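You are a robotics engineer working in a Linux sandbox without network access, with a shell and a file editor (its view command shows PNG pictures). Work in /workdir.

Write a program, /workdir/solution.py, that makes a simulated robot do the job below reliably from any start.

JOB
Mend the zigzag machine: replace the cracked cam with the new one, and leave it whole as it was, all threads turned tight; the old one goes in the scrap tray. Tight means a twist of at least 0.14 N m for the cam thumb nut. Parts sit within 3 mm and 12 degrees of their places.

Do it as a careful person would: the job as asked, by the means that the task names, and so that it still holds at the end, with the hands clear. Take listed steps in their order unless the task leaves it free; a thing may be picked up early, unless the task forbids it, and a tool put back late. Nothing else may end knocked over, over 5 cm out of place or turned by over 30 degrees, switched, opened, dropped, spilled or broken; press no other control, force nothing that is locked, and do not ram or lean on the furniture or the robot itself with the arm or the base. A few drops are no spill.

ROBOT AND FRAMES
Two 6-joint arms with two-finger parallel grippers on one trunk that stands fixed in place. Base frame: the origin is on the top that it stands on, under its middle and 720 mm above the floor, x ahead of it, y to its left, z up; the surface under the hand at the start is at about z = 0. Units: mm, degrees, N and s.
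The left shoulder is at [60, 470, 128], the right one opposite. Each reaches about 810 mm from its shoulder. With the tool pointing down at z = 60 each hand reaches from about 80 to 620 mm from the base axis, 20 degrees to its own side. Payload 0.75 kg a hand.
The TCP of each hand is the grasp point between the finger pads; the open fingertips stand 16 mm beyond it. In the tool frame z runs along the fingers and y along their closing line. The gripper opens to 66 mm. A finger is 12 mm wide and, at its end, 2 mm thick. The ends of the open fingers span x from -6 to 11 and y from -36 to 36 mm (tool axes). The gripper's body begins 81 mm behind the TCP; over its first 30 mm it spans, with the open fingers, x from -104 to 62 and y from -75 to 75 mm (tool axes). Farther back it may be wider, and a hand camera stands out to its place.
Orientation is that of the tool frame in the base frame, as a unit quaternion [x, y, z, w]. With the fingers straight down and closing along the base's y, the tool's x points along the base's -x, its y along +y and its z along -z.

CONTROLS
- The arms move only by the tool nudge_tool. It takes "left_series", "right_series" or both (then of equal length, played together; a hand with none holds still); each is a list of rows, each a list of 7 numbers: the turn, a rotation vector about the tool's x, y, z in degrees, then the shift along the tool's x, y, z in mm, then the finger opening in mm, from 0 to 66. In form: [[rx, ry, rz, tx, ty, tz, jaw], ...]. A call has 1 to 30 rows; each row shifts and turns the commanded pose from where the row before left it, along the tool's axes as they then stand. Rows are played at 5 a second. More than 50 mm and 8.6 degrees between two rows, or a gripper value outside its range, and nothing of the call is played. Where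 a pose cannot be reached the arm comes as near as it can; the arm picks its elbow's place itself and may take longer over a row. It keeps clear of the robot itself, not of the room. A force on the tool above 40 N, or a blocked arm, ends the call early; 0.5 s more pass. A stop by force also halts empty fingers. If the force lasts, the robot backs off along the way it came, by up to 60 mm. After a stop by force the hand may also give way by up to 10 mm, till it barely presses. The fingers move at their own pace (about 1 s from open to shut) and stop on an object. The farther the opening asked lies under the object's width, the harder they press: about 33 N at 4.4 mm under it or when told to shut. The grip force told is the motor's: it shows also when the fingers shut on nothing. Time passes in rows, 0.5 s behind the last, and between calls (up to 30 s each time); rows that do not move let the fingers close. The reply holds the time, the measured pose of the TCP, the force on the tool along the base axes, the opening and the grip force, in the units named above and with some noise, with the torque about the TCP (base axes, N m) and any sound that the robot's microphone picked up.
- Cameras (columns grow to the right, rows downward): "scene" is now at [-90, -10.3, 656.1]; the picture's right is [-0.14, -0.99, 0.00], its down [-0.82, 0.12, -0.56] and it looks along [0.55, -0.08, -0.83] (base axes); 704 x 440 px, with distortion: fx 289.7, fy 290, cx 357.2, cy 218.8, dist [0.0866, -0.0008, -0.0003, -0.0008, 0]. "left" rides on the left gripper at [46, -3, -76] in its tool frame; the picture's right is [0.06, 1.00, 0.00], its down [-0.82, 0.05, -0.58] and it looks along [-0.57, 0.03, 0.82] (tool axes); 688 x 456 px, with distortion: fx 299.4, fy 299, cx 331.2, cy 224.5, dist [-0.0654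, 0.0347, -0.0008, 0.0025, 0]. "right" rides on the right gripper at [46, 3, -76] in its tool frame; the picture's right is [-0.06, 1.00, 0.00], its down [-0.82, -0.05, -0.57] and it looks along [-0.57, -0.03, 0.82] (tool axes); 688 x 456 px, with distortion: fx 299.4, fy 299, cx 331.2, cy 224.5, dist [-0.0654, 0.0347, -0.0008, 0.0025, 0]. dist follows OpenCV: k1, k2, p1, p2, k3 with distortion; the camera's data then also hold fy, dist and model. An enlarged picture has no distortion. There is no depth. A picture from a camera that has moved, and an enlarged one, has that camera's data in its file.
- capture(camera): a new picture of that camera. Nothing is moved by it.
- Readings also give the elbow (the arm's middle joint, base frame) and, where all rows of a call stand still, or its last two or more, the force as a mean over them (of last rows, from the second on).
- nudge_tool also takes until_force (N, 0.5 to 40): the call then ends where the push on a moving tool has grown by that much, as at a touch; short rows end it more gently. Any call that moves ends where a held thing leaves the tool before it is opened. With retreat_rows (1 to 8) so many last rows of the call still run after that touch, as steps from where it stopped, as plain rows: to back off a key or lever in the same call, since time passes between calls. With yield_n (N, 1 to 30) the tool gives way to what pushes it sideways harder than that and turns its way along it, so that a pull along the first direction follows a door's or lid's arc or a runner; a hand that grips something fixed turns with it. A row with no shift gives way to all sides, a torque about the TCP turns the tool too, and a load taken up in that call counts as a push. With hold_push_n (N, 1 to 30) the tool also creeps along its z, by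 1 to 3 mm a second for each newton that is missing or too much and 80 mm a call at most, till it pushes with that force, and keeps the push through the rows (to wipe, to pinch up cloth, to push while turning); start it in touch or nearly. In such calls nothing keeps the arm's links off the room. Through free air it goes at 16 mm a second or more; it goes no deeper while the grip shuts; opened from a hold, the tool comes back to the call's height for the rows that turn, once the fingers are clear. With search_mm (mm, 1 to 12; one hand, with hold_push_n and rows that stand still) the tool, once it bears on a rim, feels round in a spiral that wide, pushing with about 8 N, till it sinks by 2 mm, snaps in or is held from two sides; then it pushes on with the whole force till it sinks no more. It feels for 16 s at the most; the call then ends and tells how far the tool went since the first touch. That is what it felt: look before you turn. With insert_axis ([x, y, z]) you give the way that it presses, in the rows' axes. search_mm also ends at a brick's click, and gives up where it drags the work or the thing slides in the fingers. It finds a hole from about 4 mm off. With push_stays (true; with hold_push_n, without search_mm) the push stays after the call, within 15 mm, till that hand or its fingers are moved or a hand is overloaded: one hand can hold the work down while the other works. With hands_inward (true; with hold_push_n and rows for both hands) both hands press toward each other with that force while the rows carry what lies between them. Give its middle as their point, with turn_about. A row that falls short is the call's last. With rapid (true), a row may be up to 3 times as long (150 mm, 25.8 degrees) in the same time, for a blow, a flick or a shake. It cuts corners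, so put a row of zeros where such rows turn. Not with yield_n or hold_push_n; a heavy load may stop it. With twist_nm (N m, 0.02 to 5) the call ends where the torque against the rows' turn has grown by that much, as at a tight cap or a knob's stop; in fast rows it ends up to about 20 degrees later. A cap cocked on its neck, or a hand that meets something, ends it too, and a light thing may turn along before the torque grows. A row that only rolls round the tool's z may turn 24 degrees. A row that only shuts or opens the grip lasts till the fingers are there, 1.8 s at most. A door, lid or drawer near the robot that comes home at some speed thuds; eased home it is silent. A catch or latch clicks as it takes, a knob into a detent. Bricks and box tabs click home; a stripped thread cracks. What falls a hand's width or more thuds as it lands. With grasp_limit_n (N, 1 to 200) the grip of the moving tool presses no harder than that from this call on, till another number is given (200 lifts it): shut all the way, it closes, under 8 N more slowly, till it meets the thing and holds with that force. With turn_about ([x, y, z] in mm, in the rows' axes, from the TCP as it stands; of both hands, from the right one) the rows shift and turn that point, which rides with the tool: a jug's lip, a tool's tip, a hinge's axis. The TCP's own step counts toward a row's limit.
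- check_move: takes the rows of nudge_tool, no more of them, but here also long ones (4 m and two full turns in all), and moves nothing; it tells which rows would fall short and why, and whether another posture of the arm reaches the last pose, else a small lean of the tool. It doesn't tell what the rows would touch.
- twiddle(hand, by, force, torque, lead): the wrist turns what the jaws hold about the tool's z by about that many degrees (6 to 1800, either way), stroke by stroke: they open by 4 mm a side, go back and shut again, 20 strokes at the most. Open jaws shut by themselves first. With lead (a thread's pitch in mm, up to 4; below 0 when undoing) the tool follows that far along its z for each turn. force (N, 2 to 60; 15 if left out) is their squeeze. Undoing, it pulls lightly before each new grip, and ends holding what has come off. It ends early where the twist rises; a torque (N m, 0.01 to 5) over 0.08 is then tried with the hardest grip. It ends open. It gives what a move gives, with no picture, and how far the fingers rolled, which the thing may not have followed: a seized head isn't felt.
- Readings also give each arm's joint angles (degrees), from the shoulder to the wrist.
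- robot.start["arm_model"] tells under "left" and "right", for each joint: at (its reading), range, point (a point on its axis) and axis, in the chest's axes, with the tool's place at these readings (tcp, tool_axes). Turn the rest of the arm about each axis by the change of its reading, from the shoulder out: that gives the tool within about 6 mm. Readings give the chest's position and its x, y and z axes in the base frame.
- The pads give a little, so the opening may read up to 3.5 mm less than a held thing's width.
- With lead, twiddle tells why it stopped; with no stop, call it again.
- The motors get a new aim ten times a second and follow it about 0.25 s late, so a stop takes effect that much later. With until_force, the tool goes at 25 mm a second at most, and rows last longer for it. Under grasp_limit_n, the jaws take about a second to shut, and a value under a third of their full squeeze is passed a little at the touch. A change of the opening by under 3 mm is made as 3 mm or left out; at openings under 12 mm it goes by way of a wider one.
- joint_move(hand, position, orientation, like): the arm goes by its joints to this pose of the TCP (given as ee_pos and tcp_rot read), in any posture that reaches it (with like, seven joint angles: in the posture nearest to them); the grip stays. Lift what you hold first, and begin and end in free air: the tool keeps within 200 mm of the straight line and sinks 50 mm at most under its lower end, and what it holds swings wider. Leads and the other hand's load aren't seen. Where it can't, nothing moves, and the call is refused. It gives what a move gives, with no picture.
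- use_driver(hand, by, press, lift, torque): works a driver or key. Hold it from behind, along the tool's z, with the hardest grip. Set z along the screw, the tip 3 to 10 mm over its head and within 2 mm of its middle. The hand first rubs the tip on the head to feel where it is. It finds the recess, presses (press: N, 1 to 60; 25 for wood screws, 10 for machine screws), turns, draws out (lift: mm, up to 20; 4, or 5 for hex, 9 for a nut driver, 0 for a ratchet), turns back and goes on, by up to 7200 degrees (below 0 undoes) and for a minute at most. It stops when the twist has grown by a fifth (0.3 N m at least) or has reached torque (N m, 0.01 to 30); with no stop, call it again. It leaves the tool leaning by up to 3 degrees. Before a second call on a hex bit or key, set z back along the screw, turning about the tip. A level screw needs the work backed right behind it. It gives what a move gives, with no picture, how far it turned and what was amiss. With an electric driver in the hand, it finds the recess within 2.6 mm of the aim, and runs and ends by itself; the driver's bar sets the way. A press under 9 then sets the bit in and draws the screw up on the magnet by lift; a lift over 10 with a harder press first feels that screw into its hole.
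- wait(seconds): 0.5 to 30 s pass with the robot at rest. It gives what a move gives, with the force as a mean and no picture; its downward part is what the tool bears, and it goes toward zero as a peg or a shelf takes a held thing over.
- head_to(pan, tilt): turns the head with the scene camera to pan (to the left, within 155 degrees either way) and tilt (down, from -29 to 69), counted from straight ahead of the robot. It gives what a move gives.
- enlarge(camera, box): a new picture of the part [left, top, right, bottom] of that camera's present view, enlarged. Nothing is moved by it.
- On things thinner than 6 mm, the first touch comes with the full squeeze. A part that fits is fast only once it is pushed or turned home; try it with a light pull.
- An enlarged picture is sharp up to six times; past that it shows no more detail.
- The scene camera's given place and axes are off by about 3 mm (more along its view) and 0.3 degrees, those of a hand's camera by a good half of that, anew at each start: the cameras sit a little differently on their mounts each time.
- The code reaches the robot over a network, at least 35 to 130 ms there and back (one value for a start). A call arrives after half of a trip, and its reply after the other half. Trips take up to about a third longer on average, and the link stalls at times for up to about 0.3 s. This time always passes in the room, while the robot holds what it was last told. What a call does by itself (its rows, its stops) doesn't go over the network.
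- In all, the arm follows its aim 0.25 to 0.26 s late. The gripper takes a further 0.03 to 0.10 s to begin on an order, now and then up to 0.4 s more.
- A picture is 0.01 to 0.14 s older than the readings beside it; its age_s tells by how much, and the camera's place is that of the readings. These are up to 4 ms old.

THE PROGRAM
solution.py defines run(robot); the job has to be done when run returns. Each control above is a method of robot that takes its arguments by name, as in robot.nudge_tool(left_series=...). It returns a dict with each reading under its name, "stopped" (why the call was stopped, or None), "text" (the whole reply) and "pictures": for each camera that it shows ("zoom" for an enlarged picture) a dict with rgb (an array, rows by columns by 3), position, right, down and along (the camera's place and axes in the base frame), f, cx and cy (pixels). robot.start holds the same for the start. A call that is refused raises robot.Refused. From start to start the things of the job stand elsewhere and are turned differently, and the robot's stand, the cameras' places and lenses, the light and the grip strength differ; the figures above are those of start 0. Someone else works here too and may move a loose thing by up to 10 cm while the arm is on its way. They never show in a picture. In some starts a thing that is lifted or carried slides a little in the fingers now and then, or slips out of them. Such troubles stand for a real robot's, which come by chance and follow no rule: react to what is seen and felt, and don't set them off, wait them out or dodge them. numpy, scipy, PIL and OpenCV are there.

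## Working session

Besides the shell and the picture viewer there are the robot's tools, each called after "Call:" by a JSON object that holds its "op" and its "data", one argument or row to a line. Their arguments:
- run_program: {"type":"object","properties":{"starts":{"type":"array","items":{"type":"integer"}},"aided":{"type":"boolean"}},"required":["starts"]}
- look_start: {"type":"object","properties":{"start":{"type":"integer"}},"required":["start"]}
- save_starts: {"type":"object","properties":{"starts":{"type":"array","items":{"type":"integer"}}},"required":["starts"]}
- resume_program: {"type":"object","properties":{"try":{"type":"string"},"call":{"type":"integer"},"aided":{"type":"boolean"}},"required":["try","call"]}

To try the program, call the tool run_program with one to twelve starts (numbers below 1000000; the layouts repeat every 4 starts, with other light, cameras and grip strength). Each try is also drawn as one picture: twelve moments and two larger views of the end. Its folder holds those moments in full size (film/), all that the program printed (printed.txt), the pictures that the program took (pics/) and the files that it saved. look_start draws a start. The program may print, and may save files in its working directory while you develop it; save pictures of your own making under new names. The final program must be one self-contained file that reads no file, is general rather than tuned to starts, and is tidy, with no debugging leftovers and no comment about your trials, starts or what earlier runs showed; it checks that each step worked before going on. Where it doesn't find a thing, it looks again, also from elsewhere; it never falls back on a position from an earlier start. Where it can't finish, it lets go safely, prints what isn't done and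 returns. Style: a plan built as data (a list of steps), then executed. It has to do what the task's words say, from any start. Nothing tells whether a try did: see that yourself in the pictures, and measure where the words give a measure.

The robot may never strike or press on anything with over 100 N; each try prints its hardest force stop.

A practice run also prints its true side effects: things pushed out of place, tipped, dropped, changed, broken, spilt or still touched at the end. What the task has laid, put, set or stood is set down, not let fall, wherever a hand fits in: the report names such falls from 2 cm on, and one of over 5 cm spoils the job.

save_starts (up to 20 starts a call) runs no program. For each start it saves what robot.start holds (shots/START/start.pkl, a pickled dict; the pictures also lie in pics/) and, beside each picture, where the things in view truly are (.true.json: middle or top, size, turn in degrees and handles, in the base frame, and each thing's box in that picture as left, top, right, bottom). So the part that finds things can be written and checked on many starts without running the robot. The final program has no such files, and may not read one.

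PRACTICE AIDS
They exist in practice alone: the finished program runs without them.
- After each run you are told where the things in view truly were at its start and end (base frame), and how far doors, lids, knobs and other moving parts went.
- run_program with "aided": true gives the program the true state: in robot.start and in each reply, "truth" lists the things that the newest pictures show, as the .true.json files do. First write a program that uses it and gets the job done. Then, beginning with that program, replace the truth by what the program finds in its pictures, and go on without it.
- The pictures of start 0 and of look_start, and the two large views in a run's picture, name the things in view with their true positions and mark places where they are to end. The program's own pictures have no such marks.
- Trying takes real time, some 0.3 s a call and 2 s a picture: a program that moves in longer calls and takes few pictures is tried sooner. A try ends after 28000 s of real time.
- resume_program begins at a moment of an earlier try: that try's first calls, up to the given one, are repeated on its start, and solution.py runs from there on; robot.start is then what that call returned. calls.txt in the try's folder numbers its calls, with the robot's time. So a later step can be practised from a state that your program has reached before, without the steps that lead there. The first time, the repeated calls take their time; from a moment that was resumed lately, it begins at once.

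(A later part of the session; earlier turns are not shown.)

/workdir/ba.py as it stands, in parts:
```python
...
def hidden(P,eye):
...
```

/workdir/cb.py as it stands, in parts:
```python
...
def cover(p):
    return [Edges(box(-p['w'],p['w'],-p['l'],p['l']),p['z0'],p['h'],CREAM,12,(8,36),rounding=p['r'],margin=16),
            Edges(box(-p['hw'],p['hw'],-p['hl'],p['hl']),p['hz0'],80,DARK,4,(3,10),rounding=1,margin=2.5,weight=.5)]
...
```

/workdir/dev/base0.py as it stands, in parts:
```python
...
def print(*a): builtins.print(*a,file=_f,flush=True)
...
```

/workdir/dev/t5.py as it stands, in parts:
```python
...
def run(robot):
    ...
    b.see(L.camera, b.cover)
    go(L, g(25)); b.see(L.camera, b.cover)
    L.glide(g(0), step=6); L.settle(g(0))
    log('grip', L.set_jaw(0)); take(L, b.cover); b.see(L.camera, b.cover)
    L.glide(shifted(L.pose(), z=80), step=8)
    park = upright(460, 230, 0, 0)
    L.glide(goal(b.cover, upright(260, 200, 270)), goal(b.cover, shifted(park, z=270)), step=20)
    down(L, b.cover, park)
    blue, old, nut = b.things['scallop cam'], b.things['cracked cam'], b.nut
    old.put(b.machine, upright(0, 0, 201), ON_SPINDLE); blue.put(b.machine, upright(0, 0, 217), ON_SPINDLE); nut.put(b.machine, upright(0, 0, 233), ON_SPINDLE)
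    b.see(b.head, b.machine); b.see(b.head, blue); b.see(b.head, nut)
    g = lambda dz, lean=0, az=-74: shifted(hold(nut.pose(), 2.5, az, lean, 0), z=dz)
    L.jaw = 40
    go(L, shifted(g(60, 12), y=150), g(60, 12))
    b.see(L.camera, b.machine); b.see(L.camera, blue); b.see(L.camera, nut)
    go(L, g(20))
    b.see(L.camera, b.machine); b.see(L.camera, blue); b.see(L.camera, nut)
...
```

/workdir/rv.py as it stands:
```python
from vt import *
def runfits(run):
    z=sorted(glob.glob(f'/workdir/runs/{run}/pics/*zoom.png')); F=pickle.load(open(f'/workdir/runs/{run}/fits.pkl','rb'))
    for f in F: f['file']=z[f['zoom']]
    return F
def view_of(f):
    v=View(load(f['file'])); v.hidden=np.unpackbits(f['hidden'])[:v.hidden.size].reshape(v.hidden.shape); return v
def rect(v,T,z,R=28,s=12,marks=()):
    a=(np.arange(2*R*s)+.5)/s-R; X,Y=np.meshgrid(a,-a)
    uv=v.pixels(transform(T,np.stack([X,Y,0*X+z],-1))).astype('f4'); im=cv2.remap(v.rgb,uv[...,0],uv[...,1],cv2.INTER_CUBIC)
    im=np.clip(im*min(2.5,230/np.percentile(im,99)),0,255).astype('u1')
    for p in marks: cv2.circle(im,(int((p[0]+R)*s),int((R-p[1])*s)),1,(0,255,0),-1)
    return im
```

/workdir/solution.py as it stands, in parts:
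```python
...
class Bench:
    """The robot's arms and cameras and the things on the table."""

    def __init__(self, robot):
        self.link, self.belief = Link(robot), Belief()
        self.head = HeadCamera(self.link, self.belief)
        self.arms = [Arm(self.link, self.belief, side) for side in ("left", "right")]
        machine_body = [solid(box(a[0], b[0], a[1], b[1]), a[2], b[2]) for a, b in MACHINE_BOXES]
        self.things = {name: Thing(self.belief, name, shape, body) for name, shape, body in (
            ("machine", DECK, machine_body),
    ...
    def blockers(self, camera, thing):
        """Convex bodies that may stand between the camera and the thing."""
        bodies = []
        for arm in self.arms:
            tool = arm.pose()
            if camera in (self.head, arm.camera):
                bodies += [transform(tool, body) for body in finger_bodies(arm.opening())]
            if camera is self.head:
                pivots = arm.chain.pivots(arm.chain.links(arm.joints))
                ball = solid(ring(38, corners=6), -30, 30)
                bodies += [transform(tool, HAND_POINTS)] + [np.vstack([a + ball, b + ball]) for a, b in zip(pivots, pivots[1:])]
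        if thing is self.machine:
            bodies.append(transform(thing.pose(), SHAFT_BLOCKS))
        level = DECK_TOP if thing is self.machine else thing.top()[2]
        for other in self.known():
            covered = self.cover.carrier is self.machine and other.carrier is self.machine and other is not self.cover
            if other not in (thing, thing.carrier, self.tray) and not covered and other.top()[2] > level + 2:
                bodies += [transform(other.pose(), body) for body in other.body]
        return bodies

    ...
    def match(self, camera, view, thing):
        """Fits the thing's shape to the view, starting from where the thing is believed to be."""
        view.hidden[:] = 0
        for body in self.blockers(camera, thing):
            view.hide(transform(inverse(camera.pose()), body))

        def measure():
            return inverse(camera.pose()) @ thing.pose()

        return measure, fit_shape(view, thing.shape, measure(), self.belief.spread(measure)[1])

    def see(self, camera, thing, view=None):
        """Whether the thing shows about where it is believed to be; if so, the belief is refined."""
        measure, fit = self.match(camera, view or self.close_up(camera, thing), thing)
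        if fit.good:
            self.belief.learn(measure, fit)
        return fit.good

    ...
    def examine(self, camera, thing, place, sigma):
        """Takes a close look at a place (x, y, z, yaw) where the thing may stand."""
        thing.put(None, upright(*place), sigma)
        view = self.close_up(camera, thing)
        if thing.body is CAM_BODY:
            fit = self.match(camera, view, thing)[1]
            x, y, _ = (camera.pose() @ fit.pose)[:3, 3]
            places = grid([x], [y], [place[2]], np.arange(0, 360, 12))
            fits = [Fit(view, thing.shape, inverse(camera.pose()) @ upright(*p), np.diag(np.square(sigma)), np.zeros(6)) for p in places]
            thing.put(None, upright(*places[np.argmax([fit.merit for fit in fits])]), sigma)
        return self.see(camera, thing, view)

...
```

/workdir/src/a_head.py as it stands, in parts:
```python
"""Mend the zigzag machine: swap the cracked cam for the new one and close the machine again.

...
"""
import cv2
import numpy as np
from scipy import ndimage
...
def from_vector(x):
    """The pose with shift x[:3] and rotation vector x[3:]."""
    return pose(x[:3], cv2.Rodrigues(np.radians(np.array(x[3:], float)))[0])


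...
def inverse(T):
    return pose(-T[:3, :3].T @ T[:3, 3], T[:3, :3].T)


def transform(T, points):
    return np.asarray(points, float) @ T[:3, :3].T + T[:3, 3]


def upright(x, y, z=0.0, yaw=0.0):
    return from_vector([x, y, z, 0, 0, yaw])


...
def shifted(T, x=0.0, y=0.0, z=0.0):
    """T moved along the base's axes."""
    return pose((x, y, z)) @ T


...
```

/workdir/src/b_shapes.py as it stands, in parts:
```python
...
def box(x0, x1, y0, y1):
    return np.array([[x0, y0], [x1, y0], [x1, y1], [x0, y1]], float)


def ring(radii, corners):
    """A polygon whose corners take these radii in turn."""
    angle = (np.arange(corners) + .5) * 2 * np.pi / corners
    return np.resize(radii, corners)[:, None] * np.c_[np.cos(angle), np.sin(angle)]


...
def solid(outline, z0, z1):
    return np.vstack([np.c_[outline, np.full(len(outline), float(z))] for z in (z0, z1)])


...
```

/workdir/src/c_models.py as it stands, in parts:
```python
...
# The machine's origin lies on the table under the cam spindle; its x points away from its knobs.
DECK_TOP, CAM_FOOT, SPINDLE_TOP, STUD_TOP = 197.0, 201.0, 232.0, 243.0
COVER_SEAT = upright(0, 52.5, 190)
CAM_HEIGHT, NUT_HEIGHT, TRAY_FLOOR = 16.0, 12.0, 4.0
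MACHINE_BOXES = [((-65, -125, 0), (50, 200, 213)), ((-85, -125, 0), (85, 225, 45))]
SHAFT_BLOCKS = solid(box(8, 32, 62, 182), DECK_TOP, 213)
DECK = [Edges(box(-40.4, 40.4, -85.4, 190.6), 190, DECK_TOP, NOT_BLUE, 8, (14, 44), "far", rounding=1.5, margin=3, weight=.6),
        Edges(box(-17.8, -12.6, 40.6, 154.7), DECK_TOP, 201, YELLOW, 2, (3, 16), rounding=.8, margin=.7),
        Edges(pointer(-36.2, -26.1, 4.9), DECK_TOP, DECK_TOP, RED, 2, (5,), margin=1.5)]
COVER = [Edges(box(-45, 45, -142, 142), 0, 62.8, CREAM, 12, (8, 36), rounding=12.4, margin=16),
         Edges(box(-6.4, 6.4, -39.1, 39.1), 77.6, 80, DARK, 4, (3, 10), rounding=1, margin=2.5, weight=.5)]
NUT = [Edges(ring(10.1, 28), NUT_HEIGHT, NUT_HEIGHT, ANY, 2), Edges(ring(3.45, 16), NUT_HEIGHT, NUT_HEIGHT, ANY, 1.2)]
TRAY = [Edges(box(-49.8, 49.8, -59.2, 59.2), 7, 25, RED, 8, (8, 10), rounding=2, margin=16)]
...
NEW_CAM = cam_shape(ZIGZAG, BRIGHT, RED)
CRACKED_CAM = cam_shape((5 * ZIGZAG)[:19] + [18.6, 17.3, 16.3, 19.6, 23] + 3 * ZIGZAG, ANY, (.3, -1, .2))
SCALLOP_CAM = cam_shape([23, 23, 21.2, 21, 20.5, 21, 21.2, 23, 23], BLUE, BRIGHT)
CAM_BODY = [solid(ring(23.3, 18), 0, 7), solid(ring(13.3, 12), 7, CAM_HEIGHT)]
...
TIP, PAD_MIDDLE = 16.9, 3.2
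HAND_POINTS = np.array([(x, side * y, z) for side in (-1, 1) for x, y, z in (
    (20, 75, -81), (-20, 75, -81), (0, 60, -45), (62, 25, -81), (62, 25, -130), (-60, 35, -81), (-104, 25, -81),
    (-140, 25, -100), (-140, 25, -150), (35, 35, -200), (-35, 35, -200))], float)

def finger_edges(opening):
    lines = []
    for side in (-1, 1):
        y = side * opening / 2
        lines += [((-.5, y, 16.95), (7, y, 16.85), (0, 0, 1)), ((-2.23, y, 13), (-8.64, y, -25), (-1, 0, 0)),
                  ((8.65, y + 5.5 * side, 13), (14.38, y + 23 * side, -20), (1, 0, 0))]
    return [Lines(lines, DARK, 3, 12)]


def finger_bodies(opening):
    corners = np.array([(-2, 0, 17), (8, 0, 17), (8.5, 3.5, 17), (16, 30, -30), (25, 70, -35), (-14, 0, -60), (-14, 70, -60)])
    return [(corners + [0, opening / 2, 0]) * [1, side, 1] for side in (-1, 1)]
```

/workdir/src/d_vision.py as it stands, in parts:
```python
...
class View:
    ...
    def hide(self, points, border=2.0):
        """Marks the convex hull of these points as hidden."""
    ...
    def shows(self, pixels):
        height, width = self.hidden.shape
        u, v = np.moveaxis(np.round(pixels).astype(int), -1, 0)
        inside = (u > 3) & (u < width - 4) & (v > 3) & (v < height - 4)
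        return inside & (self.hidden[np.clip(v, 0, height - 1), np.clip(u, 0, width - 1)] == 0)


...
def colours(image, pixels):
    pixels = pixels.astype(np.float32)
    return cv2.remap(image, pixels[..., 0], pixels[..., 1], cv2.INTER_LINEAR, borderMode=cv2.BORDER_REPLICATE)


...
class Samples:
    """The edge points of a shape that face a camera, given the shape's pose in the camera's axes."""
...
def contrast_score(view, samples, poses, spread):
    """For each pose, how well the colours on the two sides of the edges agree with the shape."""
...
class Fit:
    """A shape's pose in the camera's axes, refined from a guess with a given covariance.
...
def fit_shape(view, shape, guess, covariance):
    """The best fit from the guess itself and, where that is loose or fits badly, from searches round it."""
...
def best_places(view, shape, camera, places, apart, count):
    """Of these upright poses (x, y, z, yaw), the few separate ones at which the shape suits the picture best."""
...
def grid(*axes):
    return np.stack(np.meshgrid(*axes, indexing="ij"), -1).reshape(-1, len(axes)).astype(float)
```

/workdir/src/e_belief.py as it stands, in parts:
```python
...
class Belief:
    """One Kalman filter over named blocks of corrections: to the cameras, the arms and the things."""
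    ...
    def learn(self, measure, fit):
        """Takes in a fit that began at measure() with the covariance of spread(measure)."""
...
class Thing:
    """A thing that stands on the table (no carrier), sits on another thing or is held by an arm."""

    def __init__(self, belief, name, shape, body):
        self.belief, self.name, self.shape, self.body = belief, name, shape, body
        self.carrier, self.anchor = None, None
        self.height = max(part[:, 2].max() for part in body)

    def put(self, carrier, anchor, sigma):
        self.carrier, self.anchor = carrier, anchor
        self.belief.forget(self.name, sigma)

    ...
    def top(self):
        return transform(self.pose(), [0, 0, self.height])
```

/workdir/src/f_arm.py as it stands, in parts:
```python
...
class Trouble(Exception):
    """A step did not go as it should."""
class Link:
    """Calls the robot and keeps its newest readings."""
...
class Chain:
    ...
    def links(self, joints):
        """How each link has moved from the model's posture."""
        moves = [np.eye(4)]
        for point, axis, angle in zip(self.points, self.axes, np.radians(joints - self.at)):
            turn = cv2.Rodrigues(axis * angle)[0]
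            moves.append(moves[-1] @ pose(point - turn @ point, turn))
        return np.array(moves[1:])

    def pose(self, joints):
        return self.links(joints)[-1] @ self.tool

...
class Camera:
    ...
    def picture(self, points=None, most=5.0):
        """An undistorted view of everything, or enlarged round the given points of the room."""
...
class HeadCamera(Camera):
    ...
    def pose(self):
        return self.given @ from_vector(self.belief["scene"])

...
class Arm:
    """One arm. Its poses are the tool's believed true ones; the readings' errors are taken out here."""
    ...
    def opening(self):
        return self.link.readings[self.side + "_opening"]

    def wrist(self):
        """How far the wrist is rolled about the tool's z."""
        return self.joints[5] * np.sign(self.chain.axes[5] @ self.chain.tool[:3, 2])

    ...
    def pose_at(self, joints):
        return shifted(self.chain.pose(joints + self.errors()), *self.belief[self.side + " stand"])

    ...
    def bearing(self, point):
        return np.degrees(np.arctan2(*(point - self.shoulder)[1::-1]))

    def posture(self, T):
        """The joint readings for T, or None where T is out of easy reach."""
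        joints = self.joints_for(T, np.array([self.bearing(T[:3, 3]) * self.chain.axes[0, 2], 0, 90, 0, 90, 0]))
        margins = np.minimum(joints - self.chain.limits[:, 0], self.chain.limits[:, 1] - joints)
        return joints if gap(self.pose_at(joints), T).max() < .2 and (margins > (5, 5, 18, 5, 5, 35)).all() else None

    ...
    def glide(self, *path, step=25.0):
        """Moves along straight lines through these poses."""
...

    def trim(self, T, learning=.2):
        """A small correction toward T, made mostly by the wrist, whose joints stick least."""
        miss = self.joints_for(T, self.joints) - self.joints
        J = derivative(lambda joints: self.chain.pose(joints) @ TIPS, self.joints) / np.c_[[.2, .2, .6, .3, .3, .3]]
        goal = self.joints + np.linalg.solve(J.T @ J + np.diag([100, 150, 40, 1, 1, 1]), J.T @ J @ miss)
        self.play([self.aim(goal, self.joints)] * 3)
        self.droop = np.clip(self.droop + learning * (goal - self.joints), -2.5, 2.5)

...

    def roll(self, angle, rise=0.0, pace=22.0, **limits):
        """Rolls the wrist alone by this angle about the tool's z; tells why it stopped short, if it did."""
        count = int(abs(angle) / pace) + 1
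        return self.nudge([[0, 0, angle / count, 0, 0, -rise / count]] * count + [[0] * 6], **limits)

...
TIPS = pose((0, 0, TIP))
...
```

View /tmp/a.png

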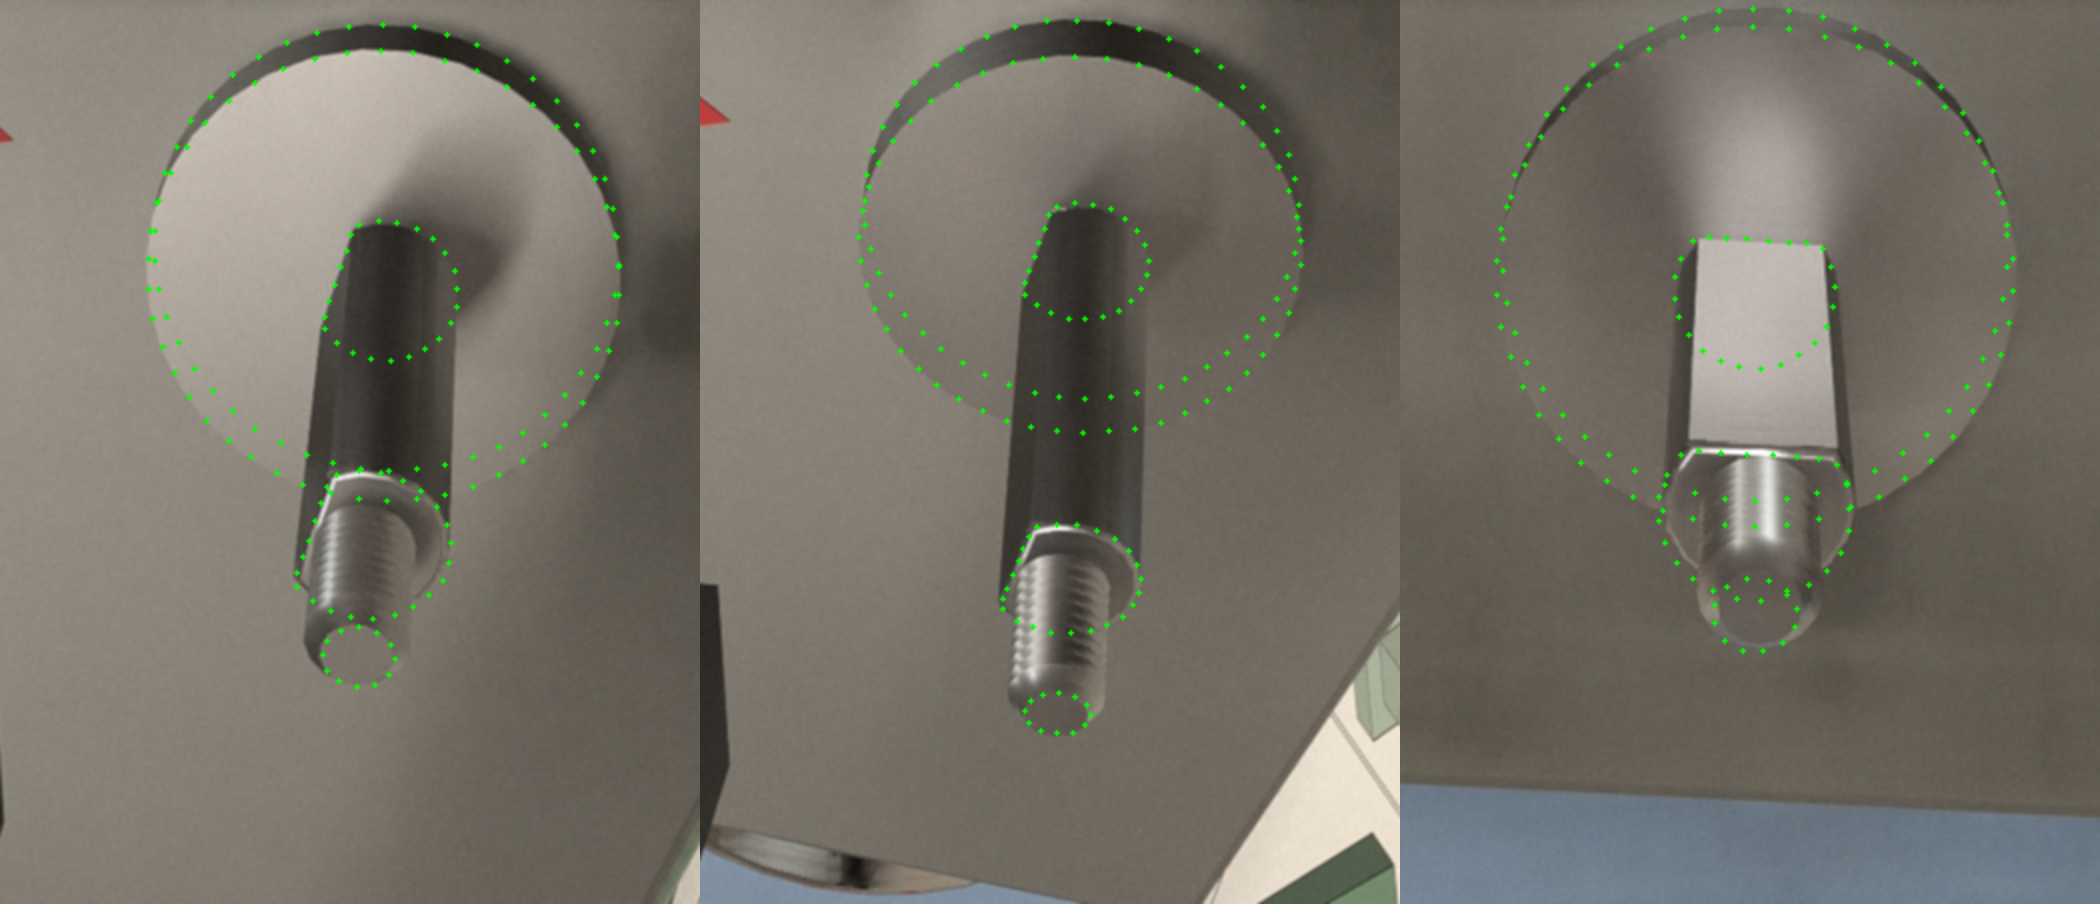

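```bash
cd /workdir && python3 - <<'E'
s=open('src/c_models.py').read()
s=s.replace("197.0, 201.0, 232.0, 243.0","197.0, 201.0, 231.5, 243.0")
open('src/c_models.py','w').write(s)

s=open('src/f_arm.py').read()
s=s.replace('''(margins > (5, 5, 18, 5, 5, 35)).all() else None''','''(margins > (5, 5, 15, 5, 4, 35)).all() and joints[4] > 15 else None''')
s=s.replace('''    def trim(self, T, learning=.2):''','''    def raised(self, T, level):
        """T with its fingertips at least at this level, leaning outward as far as the reach asks."""
        tips = (T @ TIPS)[:3, 3]
        T, tips = shifted(T, z=max(level - tips[2], 0)), np.r_[tips[:2], max(level, tips[2])]
        heading = upright(*tips, self.bearing(tips))
        for lean in range(0, 46, 3):
            leaning = heading @ from_vector([0, 0, 0, 0, -lean, 0]) @ inverse(heading) @ T
            if self.posture(leaning) is not None:
                return leaning
        raise Trouble(f"the {self.side} arm does not reach over {tips.round()}")

    def travel(self, goal, level):
        """Goes up to a level, across and down to the goal."""
        if abs(self.wrist()) > 130:
            self.roll(-self.wrist())
        up, over = self.raised(self.pose(), level), self.raised(goal, level)
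        across = []
        for share in np.linspace(0, 1, 7):
            T = self.pose_at(self.posture(up) + share * (self.posture(over) - self.posture(up))) @ TIPS
            across.append(pose((up @ TIPS + share * (over - up) @ TIPS)[:3, 3], T[:3, :3]) @ inverse(TIPS))
        self.glide(*across, goal)

    def trim(self, T, learning=.2):''')
s=s.replace('''    def roll(self, angle, rise=0.0, pace=22.0, **limits):''','''    def roll(self, angle, pace=22.0, **limits):''').replace("[[0, 0, angle / count, 0, 0, -rise / count]]","[[0, 0, angle / count, 0, 0, 0]]")
open('src/f_arm.py','w').write(s)

s=open('src/e_belief.py').read()
s=s.replace('''    def __init__(self, belief, name, shape, body):
        self.belief, self.name, self.shape, self.body = belief, name, shape, body
''','''    def __init__(self, belief, name, shape, body, grip=None):
        self.belief, self.name, self.shape, self.body, self.grip = belief, name, shape, body, grip
''')
open('src/e_belief.py','w').write(s)

s=open('src/c_models.py').read()
s=s.replace('''def finger_edges''','''# How a thing is held: the fingertips' height over its foot, its width there, the opening on the way to it,
# where along the tool's x it lies, and the tool's possible headings (from the thing's own) and leans.
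Grip = namedtuple("Grip", "height width opening ahead headings leans")
ALL_ROUND = range(-180, 180, 15)
COVER_GRIP = Grip(65, 13.6, 44, PAD_MIDDLE, (-90, 90), (10, 0, 20))
CAM_GRIP = Grip(8.8, 24.5, 37, PAD_MIDDLE, ALL_ROUND, (12, 0, 24, -12, -24))
NUT_GRIP = Grip(2.5, 20.4, 34, 0, ALL_ROUND, (0, 12, 24, -12, -24))


def finger_edges''')
open('src/c_models.py','w').write(s)
s=open('src/a_head.py').read()
s=s.replace('import cv2\n','from collections import namedtuple\n\nimport cv2\n')
open('src/a_head.py','w').write(s)
E
cat > src/g_bench.py <<'E'

# ---------------------------------------------------------------------------- looking

# Spreads of a thing's place (mm) and turn (degrees).
ON_TABLE = (4, 4, .4, .2, .2, 8)
ON_SPINDLE = (.3, .3, .4, .4, .4, 3)
IN_HAND = (1.5, .8, 1.5, 2, 2, 3)
UNSURE = (2, 2, 3, 1.5, 1.5, 6)

WORK_AREA = np.array([[-40, -560], [600, 560]])


class TableMap:
    """Which cells of the table are bare, and how high the things on it stand."""

    CELL, CORNER, UNKNOWN = 8.0, np.array([-200, -720]), 280

    def __init__(self, bench, view):
        self.bench = bench
        self.points = grid(np.arange(112), np.arange(180), [0]).reshape(112, 180, 3) * self.CELL + [*self.CORNER, 0]
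        self.bases = [shifted_body(solid(ring(radius, 12), 0, height), arm.shoulder)
                      for arm in bench.arms for radius, height in ((125, 25), (85, 90), (65, 200))]
        to_camera = inverse(bench.head.pose())
        view.hidden[:] = 0
        for body in self.bodies():
            view.hide(transform(to_camera, body), 3)
        pixels = view.pixels(transform(to_camera, self.points))
        red, _, blue = np.moveaxis(colours(view.soft, pixels), -1, 0)
        blueness, shown = (blue - red) / (blue + red + 10), view.shows(pixels)
        self.bare = shown & (blueness > .45 * np.percentile(blueness[shown], 80))
        self.unknown = ndimage.binary_opening(shown & ~self.bare, iterations=2)

    def bodies(self, without=()):
        things = [thing for thing in self.bench.known() if thing not in without and not isinstance(thing.carrier, Arm)]
        return self.bases + [transform(thing.pose(), body) for thing in things for body in thing.body]

    def cells(self, points):
        index = np.round((points[..., :2] - self.CORNER) / self.CELL).astype(int)
        return tuple(np.moveaxis(np.clip(index, 0, np.array(self.bare.shape) - 1), -1, 0))

    def heights(self, without, margin):
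        """The height of all but these things, each grown sideways by the margin."""
        heights = self.unknown * np.float32(self.UNKNOWN)
        for body in self.bodies(without):
            outline = cv2.convexHull(np.int32(self.cells(body)[::-1]).T.copy())
            heights = np.maximum(heights, cv2.fillConvexPoly(np.zeros_like(heights), outline, float(body[:, 2].max())))
        return cv2.dilate(heights, cv2.getStructuringElement(cv2.MORPH_ELLIPSE, (2 * round(margin / self.CELL) + 1,) * 2))

    def room(self):
        """For each cell, how far it is to the nearest one that is not bare."""
        return ndimage.distance_transform_edt(self.bare) * self.CELL


def shifted_body(body, place):
    return body + [place[0], place[1], 0]


class Bench:
    """The robot's arms and cameras and the things on the table."""

    def __init__(self, robot):
        self.link, self.belief = Link(robot), Belief()
        self.head = HeadCamera(self.link, self.belief)
        self.arms = [Arm(self.link, self.belief, side) for side in ("left", "right")]
        self.things = {name: Thing(self.belief, name, *model) for name, *model in (
            ("machine", DECK, [solid(box(a[0], b[0], a[1], b[1]), a[2], b[2]) for a, b in MACHINE_BOXES]),
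            ("cover", COVER, [solid(box(-45, 45, -143, 143), 0, 63), solid(box(-7, 7, -40, 40), 63, 80)], COVER_GRIP),
            ("nut", NUT, [solid(ring(11.2, 12), 0, NUT_HEIGHT)], NUT_GRIP),
            ("scallop cam", SCALLOP_CAM, CAM_BODY, CAM_GRIP),
            ("cracked cam", CRACKED_CAM, CAM_BODY, CAM_GRIP),
            ("new cam", NEW_CAM, CAM_BODY, CAM_GRIP),
            ("tray", TRAY, [solid(box(-50, 50, -60, 60), 0, 25)]))}
        self.machine, self.cover, self.nut, self.tray = (self.things[k] for k in ("machine", "cover", "nut", "tray"))
        self.table = None

    def known(self):
        return [thing for thing in self.things.values() if thing.anchor is not None]

    def blockers(self, camera, thing):
        """Convex bodies that may stand between the camera and the thing."""
        bodies = []
        for arm in self.arms:
            tool = arm.pose()
            if camera in (self.head, arm.camera):
                bodies += [transform(tool, body) for body in finger_bodies(arm.opening())]
            if camera is self.head:
                pivots = arm.chain.pivots(arm.chain.links(arm.joints))
                ball = solid(ring(38, 6), -30, 30)
                bodies += [transform(tool, HAND_POINTS)] + [np.vstack([a + ball, b + ball]) for a, b in zip(pivots, pivots[1:])]
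        if thing is self.machine:
            bodies.append(transform(thing.pose(), SHAFT_BLOCKS))
        level = DECK_TOP if thing is self.machine else thing.top()[2]
        for other in self.known():
            covered = self.cover.carrier is self.machine and other.carrier is self.machine and other is not self.cover
            if other not in (thing, thing.carrier, self.tray) and not covered and other.top()[2] > level + 2:
                bodies += [transform(other.pose(), body) for body in other.body]
        return bodies

    def close_up(self, camera, thing):
        spread = self.belief.spread(lambda: inverse(camera.pose()) @ thing.pose())[1]
        border = solid(box(-1, 1, -1, 1), -1, 1) * (6 + 2.5 * np.sqrt(np.diag(spread)[:3].max()))
        outline = solid(box(-41, 41, -86, 191), DECK_TOP, STUD_TOP) if thing is self.machine else np.vstack(thing.body)
        return camera.picture((transform(thing.pose(), outline)[:, None] + border).reshape(-1, 3),
                              6 if camera is self.head else 2.5)

    def match(self, camera, view, thing):
        """Fits the thing's shape to the view, starting from where the thing is believed to be."""
        view.hidden[:] = 0
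        for body in self.blockers(camera, thing):
            view.hide(transform(inverse(camera.pose()), body))

        def measure():
            return inverse(camera.pose()) @ thing.pose()

        return measure, fit_shape(view, thing.shape, measure(), self.belief.spread(measure)[1])

    def see(self, camera, thing, view=None):
        """Whether the thing shows about where it is believed to be; if so, the belief is refined."""
        measure, fit = self.match(camera, view or self.close_up(camera, thing), thing)
        if fit.good:
            self.belief.learn(measure, fit)
        return fit.good

    def calibrate_hand_camera(self, arm):
        def measure():
            return inverse(arm.camera.pose()) @ arm.pose()

        fit = fit_shape(arm.camera.picture(), finger_edges(arm.opening()), measure(), self.belief.spread(measure)[1])
        if fit.good:
            self.belief.learn(measure, fit)

    def examine(self, camera, thing, place, sigma):
        """Takes a close look at a place (x, y, z, yaw) where the thing may stand."""
        thing.put(None, upright(*place), sigma)
        view = self.close_up(camera, thing)
        if thing.body is CAM_BODY:
            fit = self.match(camera, view, thing)[1]
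            x, y, _ = (camera.pose() @ fit.pose)[:3, 3]
            places = grid([x], [y], [place[2]], np.arange(0, 360, 12))
            fits = [Fit(view, thing.shape, inverse(camera.pose()) @ upright(*p), np.diag(np.square(sigma)), np.zeros(6)) for p in places]
            thing.put(None, upright(*places[np.argmax([fit.merit for fit in fits])]), sigma)
        return self.see(camera, thing, view)

    def search(self, camera, thing, low, high, z=0.0):
        """Looks for a thing that stands at height z anywhere between these corners."""
        step = thing.shape[0].depth * .8
        yaws = np.arange(-90, 90, 5) if thing in (self.cover, self.tray) else [0]
        places = grid(np.arange(low[0], high[0], step), np.arange(low[1], high[1], step), [z], yaws)
        reach = np.abs(np.vstack(thing.body)[:, :2]).max()
        view = camera.picture(solid(box(low[0] - reach, high[0] + reach, low[1] - reach, high[1] + reach), z, z + thing.height))
        for place in best_places(view, thing.shape, camera.pose(), places, 4 * step, 4):
            if self.examine(camera, thing, place, (step, step, *ON_TABLE[2:])):
                return True
        thing.anchor = None
        return False
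E
cat > /tmp/tm.py <<'E'
import sys; sys.path.insert(0,'/workdir')
from rv import *
import time
F=runfits('013_start1')
for i in (26,48,3,69):
    f=F[i]; v=view_of(f); v.hidden[:]=0; c=(f['world']@f['pose'])[:3,3]
    for nm,sh in (('nut',NUT),('blue',SCALLOP_CAM),('new',NEW_CAM),('tan',CRACKED_CAM)):
        t=time.time(); st=sh[0].depth*.8; P=grid(np.arange(c[0]-130,c[0]+130,st),np.arange(c[1]-130,c[1]+130,st),[0],[0])
        b=best_places(v,sh,f['world'],P,4*st,4)
        S=Samples(sh,inverse(f['world'])@upright(*c))
        print(f['thing'],c,nm,[(p[:2].round(),round(float(contrast_score(v,S,(inverse(f['world'])@upright(*p))[None],1)[0]/S.weight.sum()),2)) for p in b],round(time.time()-t,1))
E
python3 /tmp/tm.py
```

```text
nut [302.27 429.06  -0.4 ] nut [(array([302., 429.]), 0.71), (array([292., 421.]), 0.51), (array([302., 422.]), 0.48), (array([295., 427.]), 0.44)] 0.5
nut [302.27 429.06  -0.4 ] blue [(array([302., 426.]), 0.15)] 0.3
nut [302.27 429.06  -0.4 ] new [] 0.3
nut [302.27 429.06  -0.4 ] tan [(array([309., 426.]), 0.26), (array([295., 412.]), 0.2), (array([299., 424.]), 0.2), (array([304., 438.]), 0.19)] 0.3
scallop cam [324.22 316.52   0.3 ] nut [(array([324., 315.]), 0.81), (array([317., 311.]), 0.74), (array([303., 428.]), 0.7), (array([332., 236.]), 0.69)] 0.5
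scallop cam [324.22 316.52   0.3 ] blue [(array([324., 316.]), 0.85), (array([326., 307.]), 0.3), (array([348., 227.]), 0.31), (array([331., 323.]), 0.26)] 0.3
scallop cam [324.22 316.52   0.3 ] new [(array([333., 208.]), 0.28), (array([300., 295.]), 0.25), (array([331., 218.]), 0.24), (array([317., 206.]), 0.22)] 0.3
scallop cam [324.22 316.52   0.3 ] tan [(array([324., 316.]), 0.83), (array([348., 232.]), 0.45), (array([321., 304.]), 0.41), (array([336., 319.]), 0.39)] 0.3
new cam [163.31 318.92   0.09] nut [(array([160., 319.]), 0.65), (array([166., 319.]), 0.63), (array([161., 312.]), 0.58), (array([203., 203.]), 0.55)] 0.5
new cam [163.31 318.92   0.09] blue [(array([225., 223.]), 0.17), (array([108., 199.]), 0.18), (array([108., 208.]), 0.16), (array([235., 225.]), 0.16)] 0.3
new cam [163.31 318.92   0.09] new [(array([165., 321.]), 0.64), (array([180., 331.]), 0.22), (array([216., 196.]), 0.21), (array([168., 335.]), 0.22)] 0.3
new cam [163.31 318.92   0.09] tan [(array([163., 319.]), 0.71), (array([163., 307.]), 0.32), (array([ 96., 391.]), 0.31), (array([194., 199.]), 0.31)] 0.3
cracked cam [ 153.6  -259.38    4.04] nut [(array([ 152., -258.]), 0.77), (array([ 158., -260.]), 0.76), (array([ 145., -252.]), 0.71), (array([ 105., -209.]), 0.69)] 0.5
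cracked cam [ 153.6  -259.38    4.04] blue [(array([ 160., -250.]), 0.37), (array([ 153., -262.]), 0.33), (array([ 141., -257.]), 0.27), (array([ 151., -245.]), 0.26)] 0.3
cracked cam [ 153.6  -259.38    4.04] new [(array([ 156., -262.]), 0.55), (array([ 170., -229.]), 0.3), (array([ 172., -293.]), 0.25), (array([ 124., -226.]), 0.25)] 0.3
cracked cam [ 153.6  -259.38    4.04] tan [(array([ 156., -262.]), 0.69), (array([ 172., -221.]), 0.42), (array([ 122., -221.]), 0.4), (array([ 151., -250.]), 0.39)] 0.3
```

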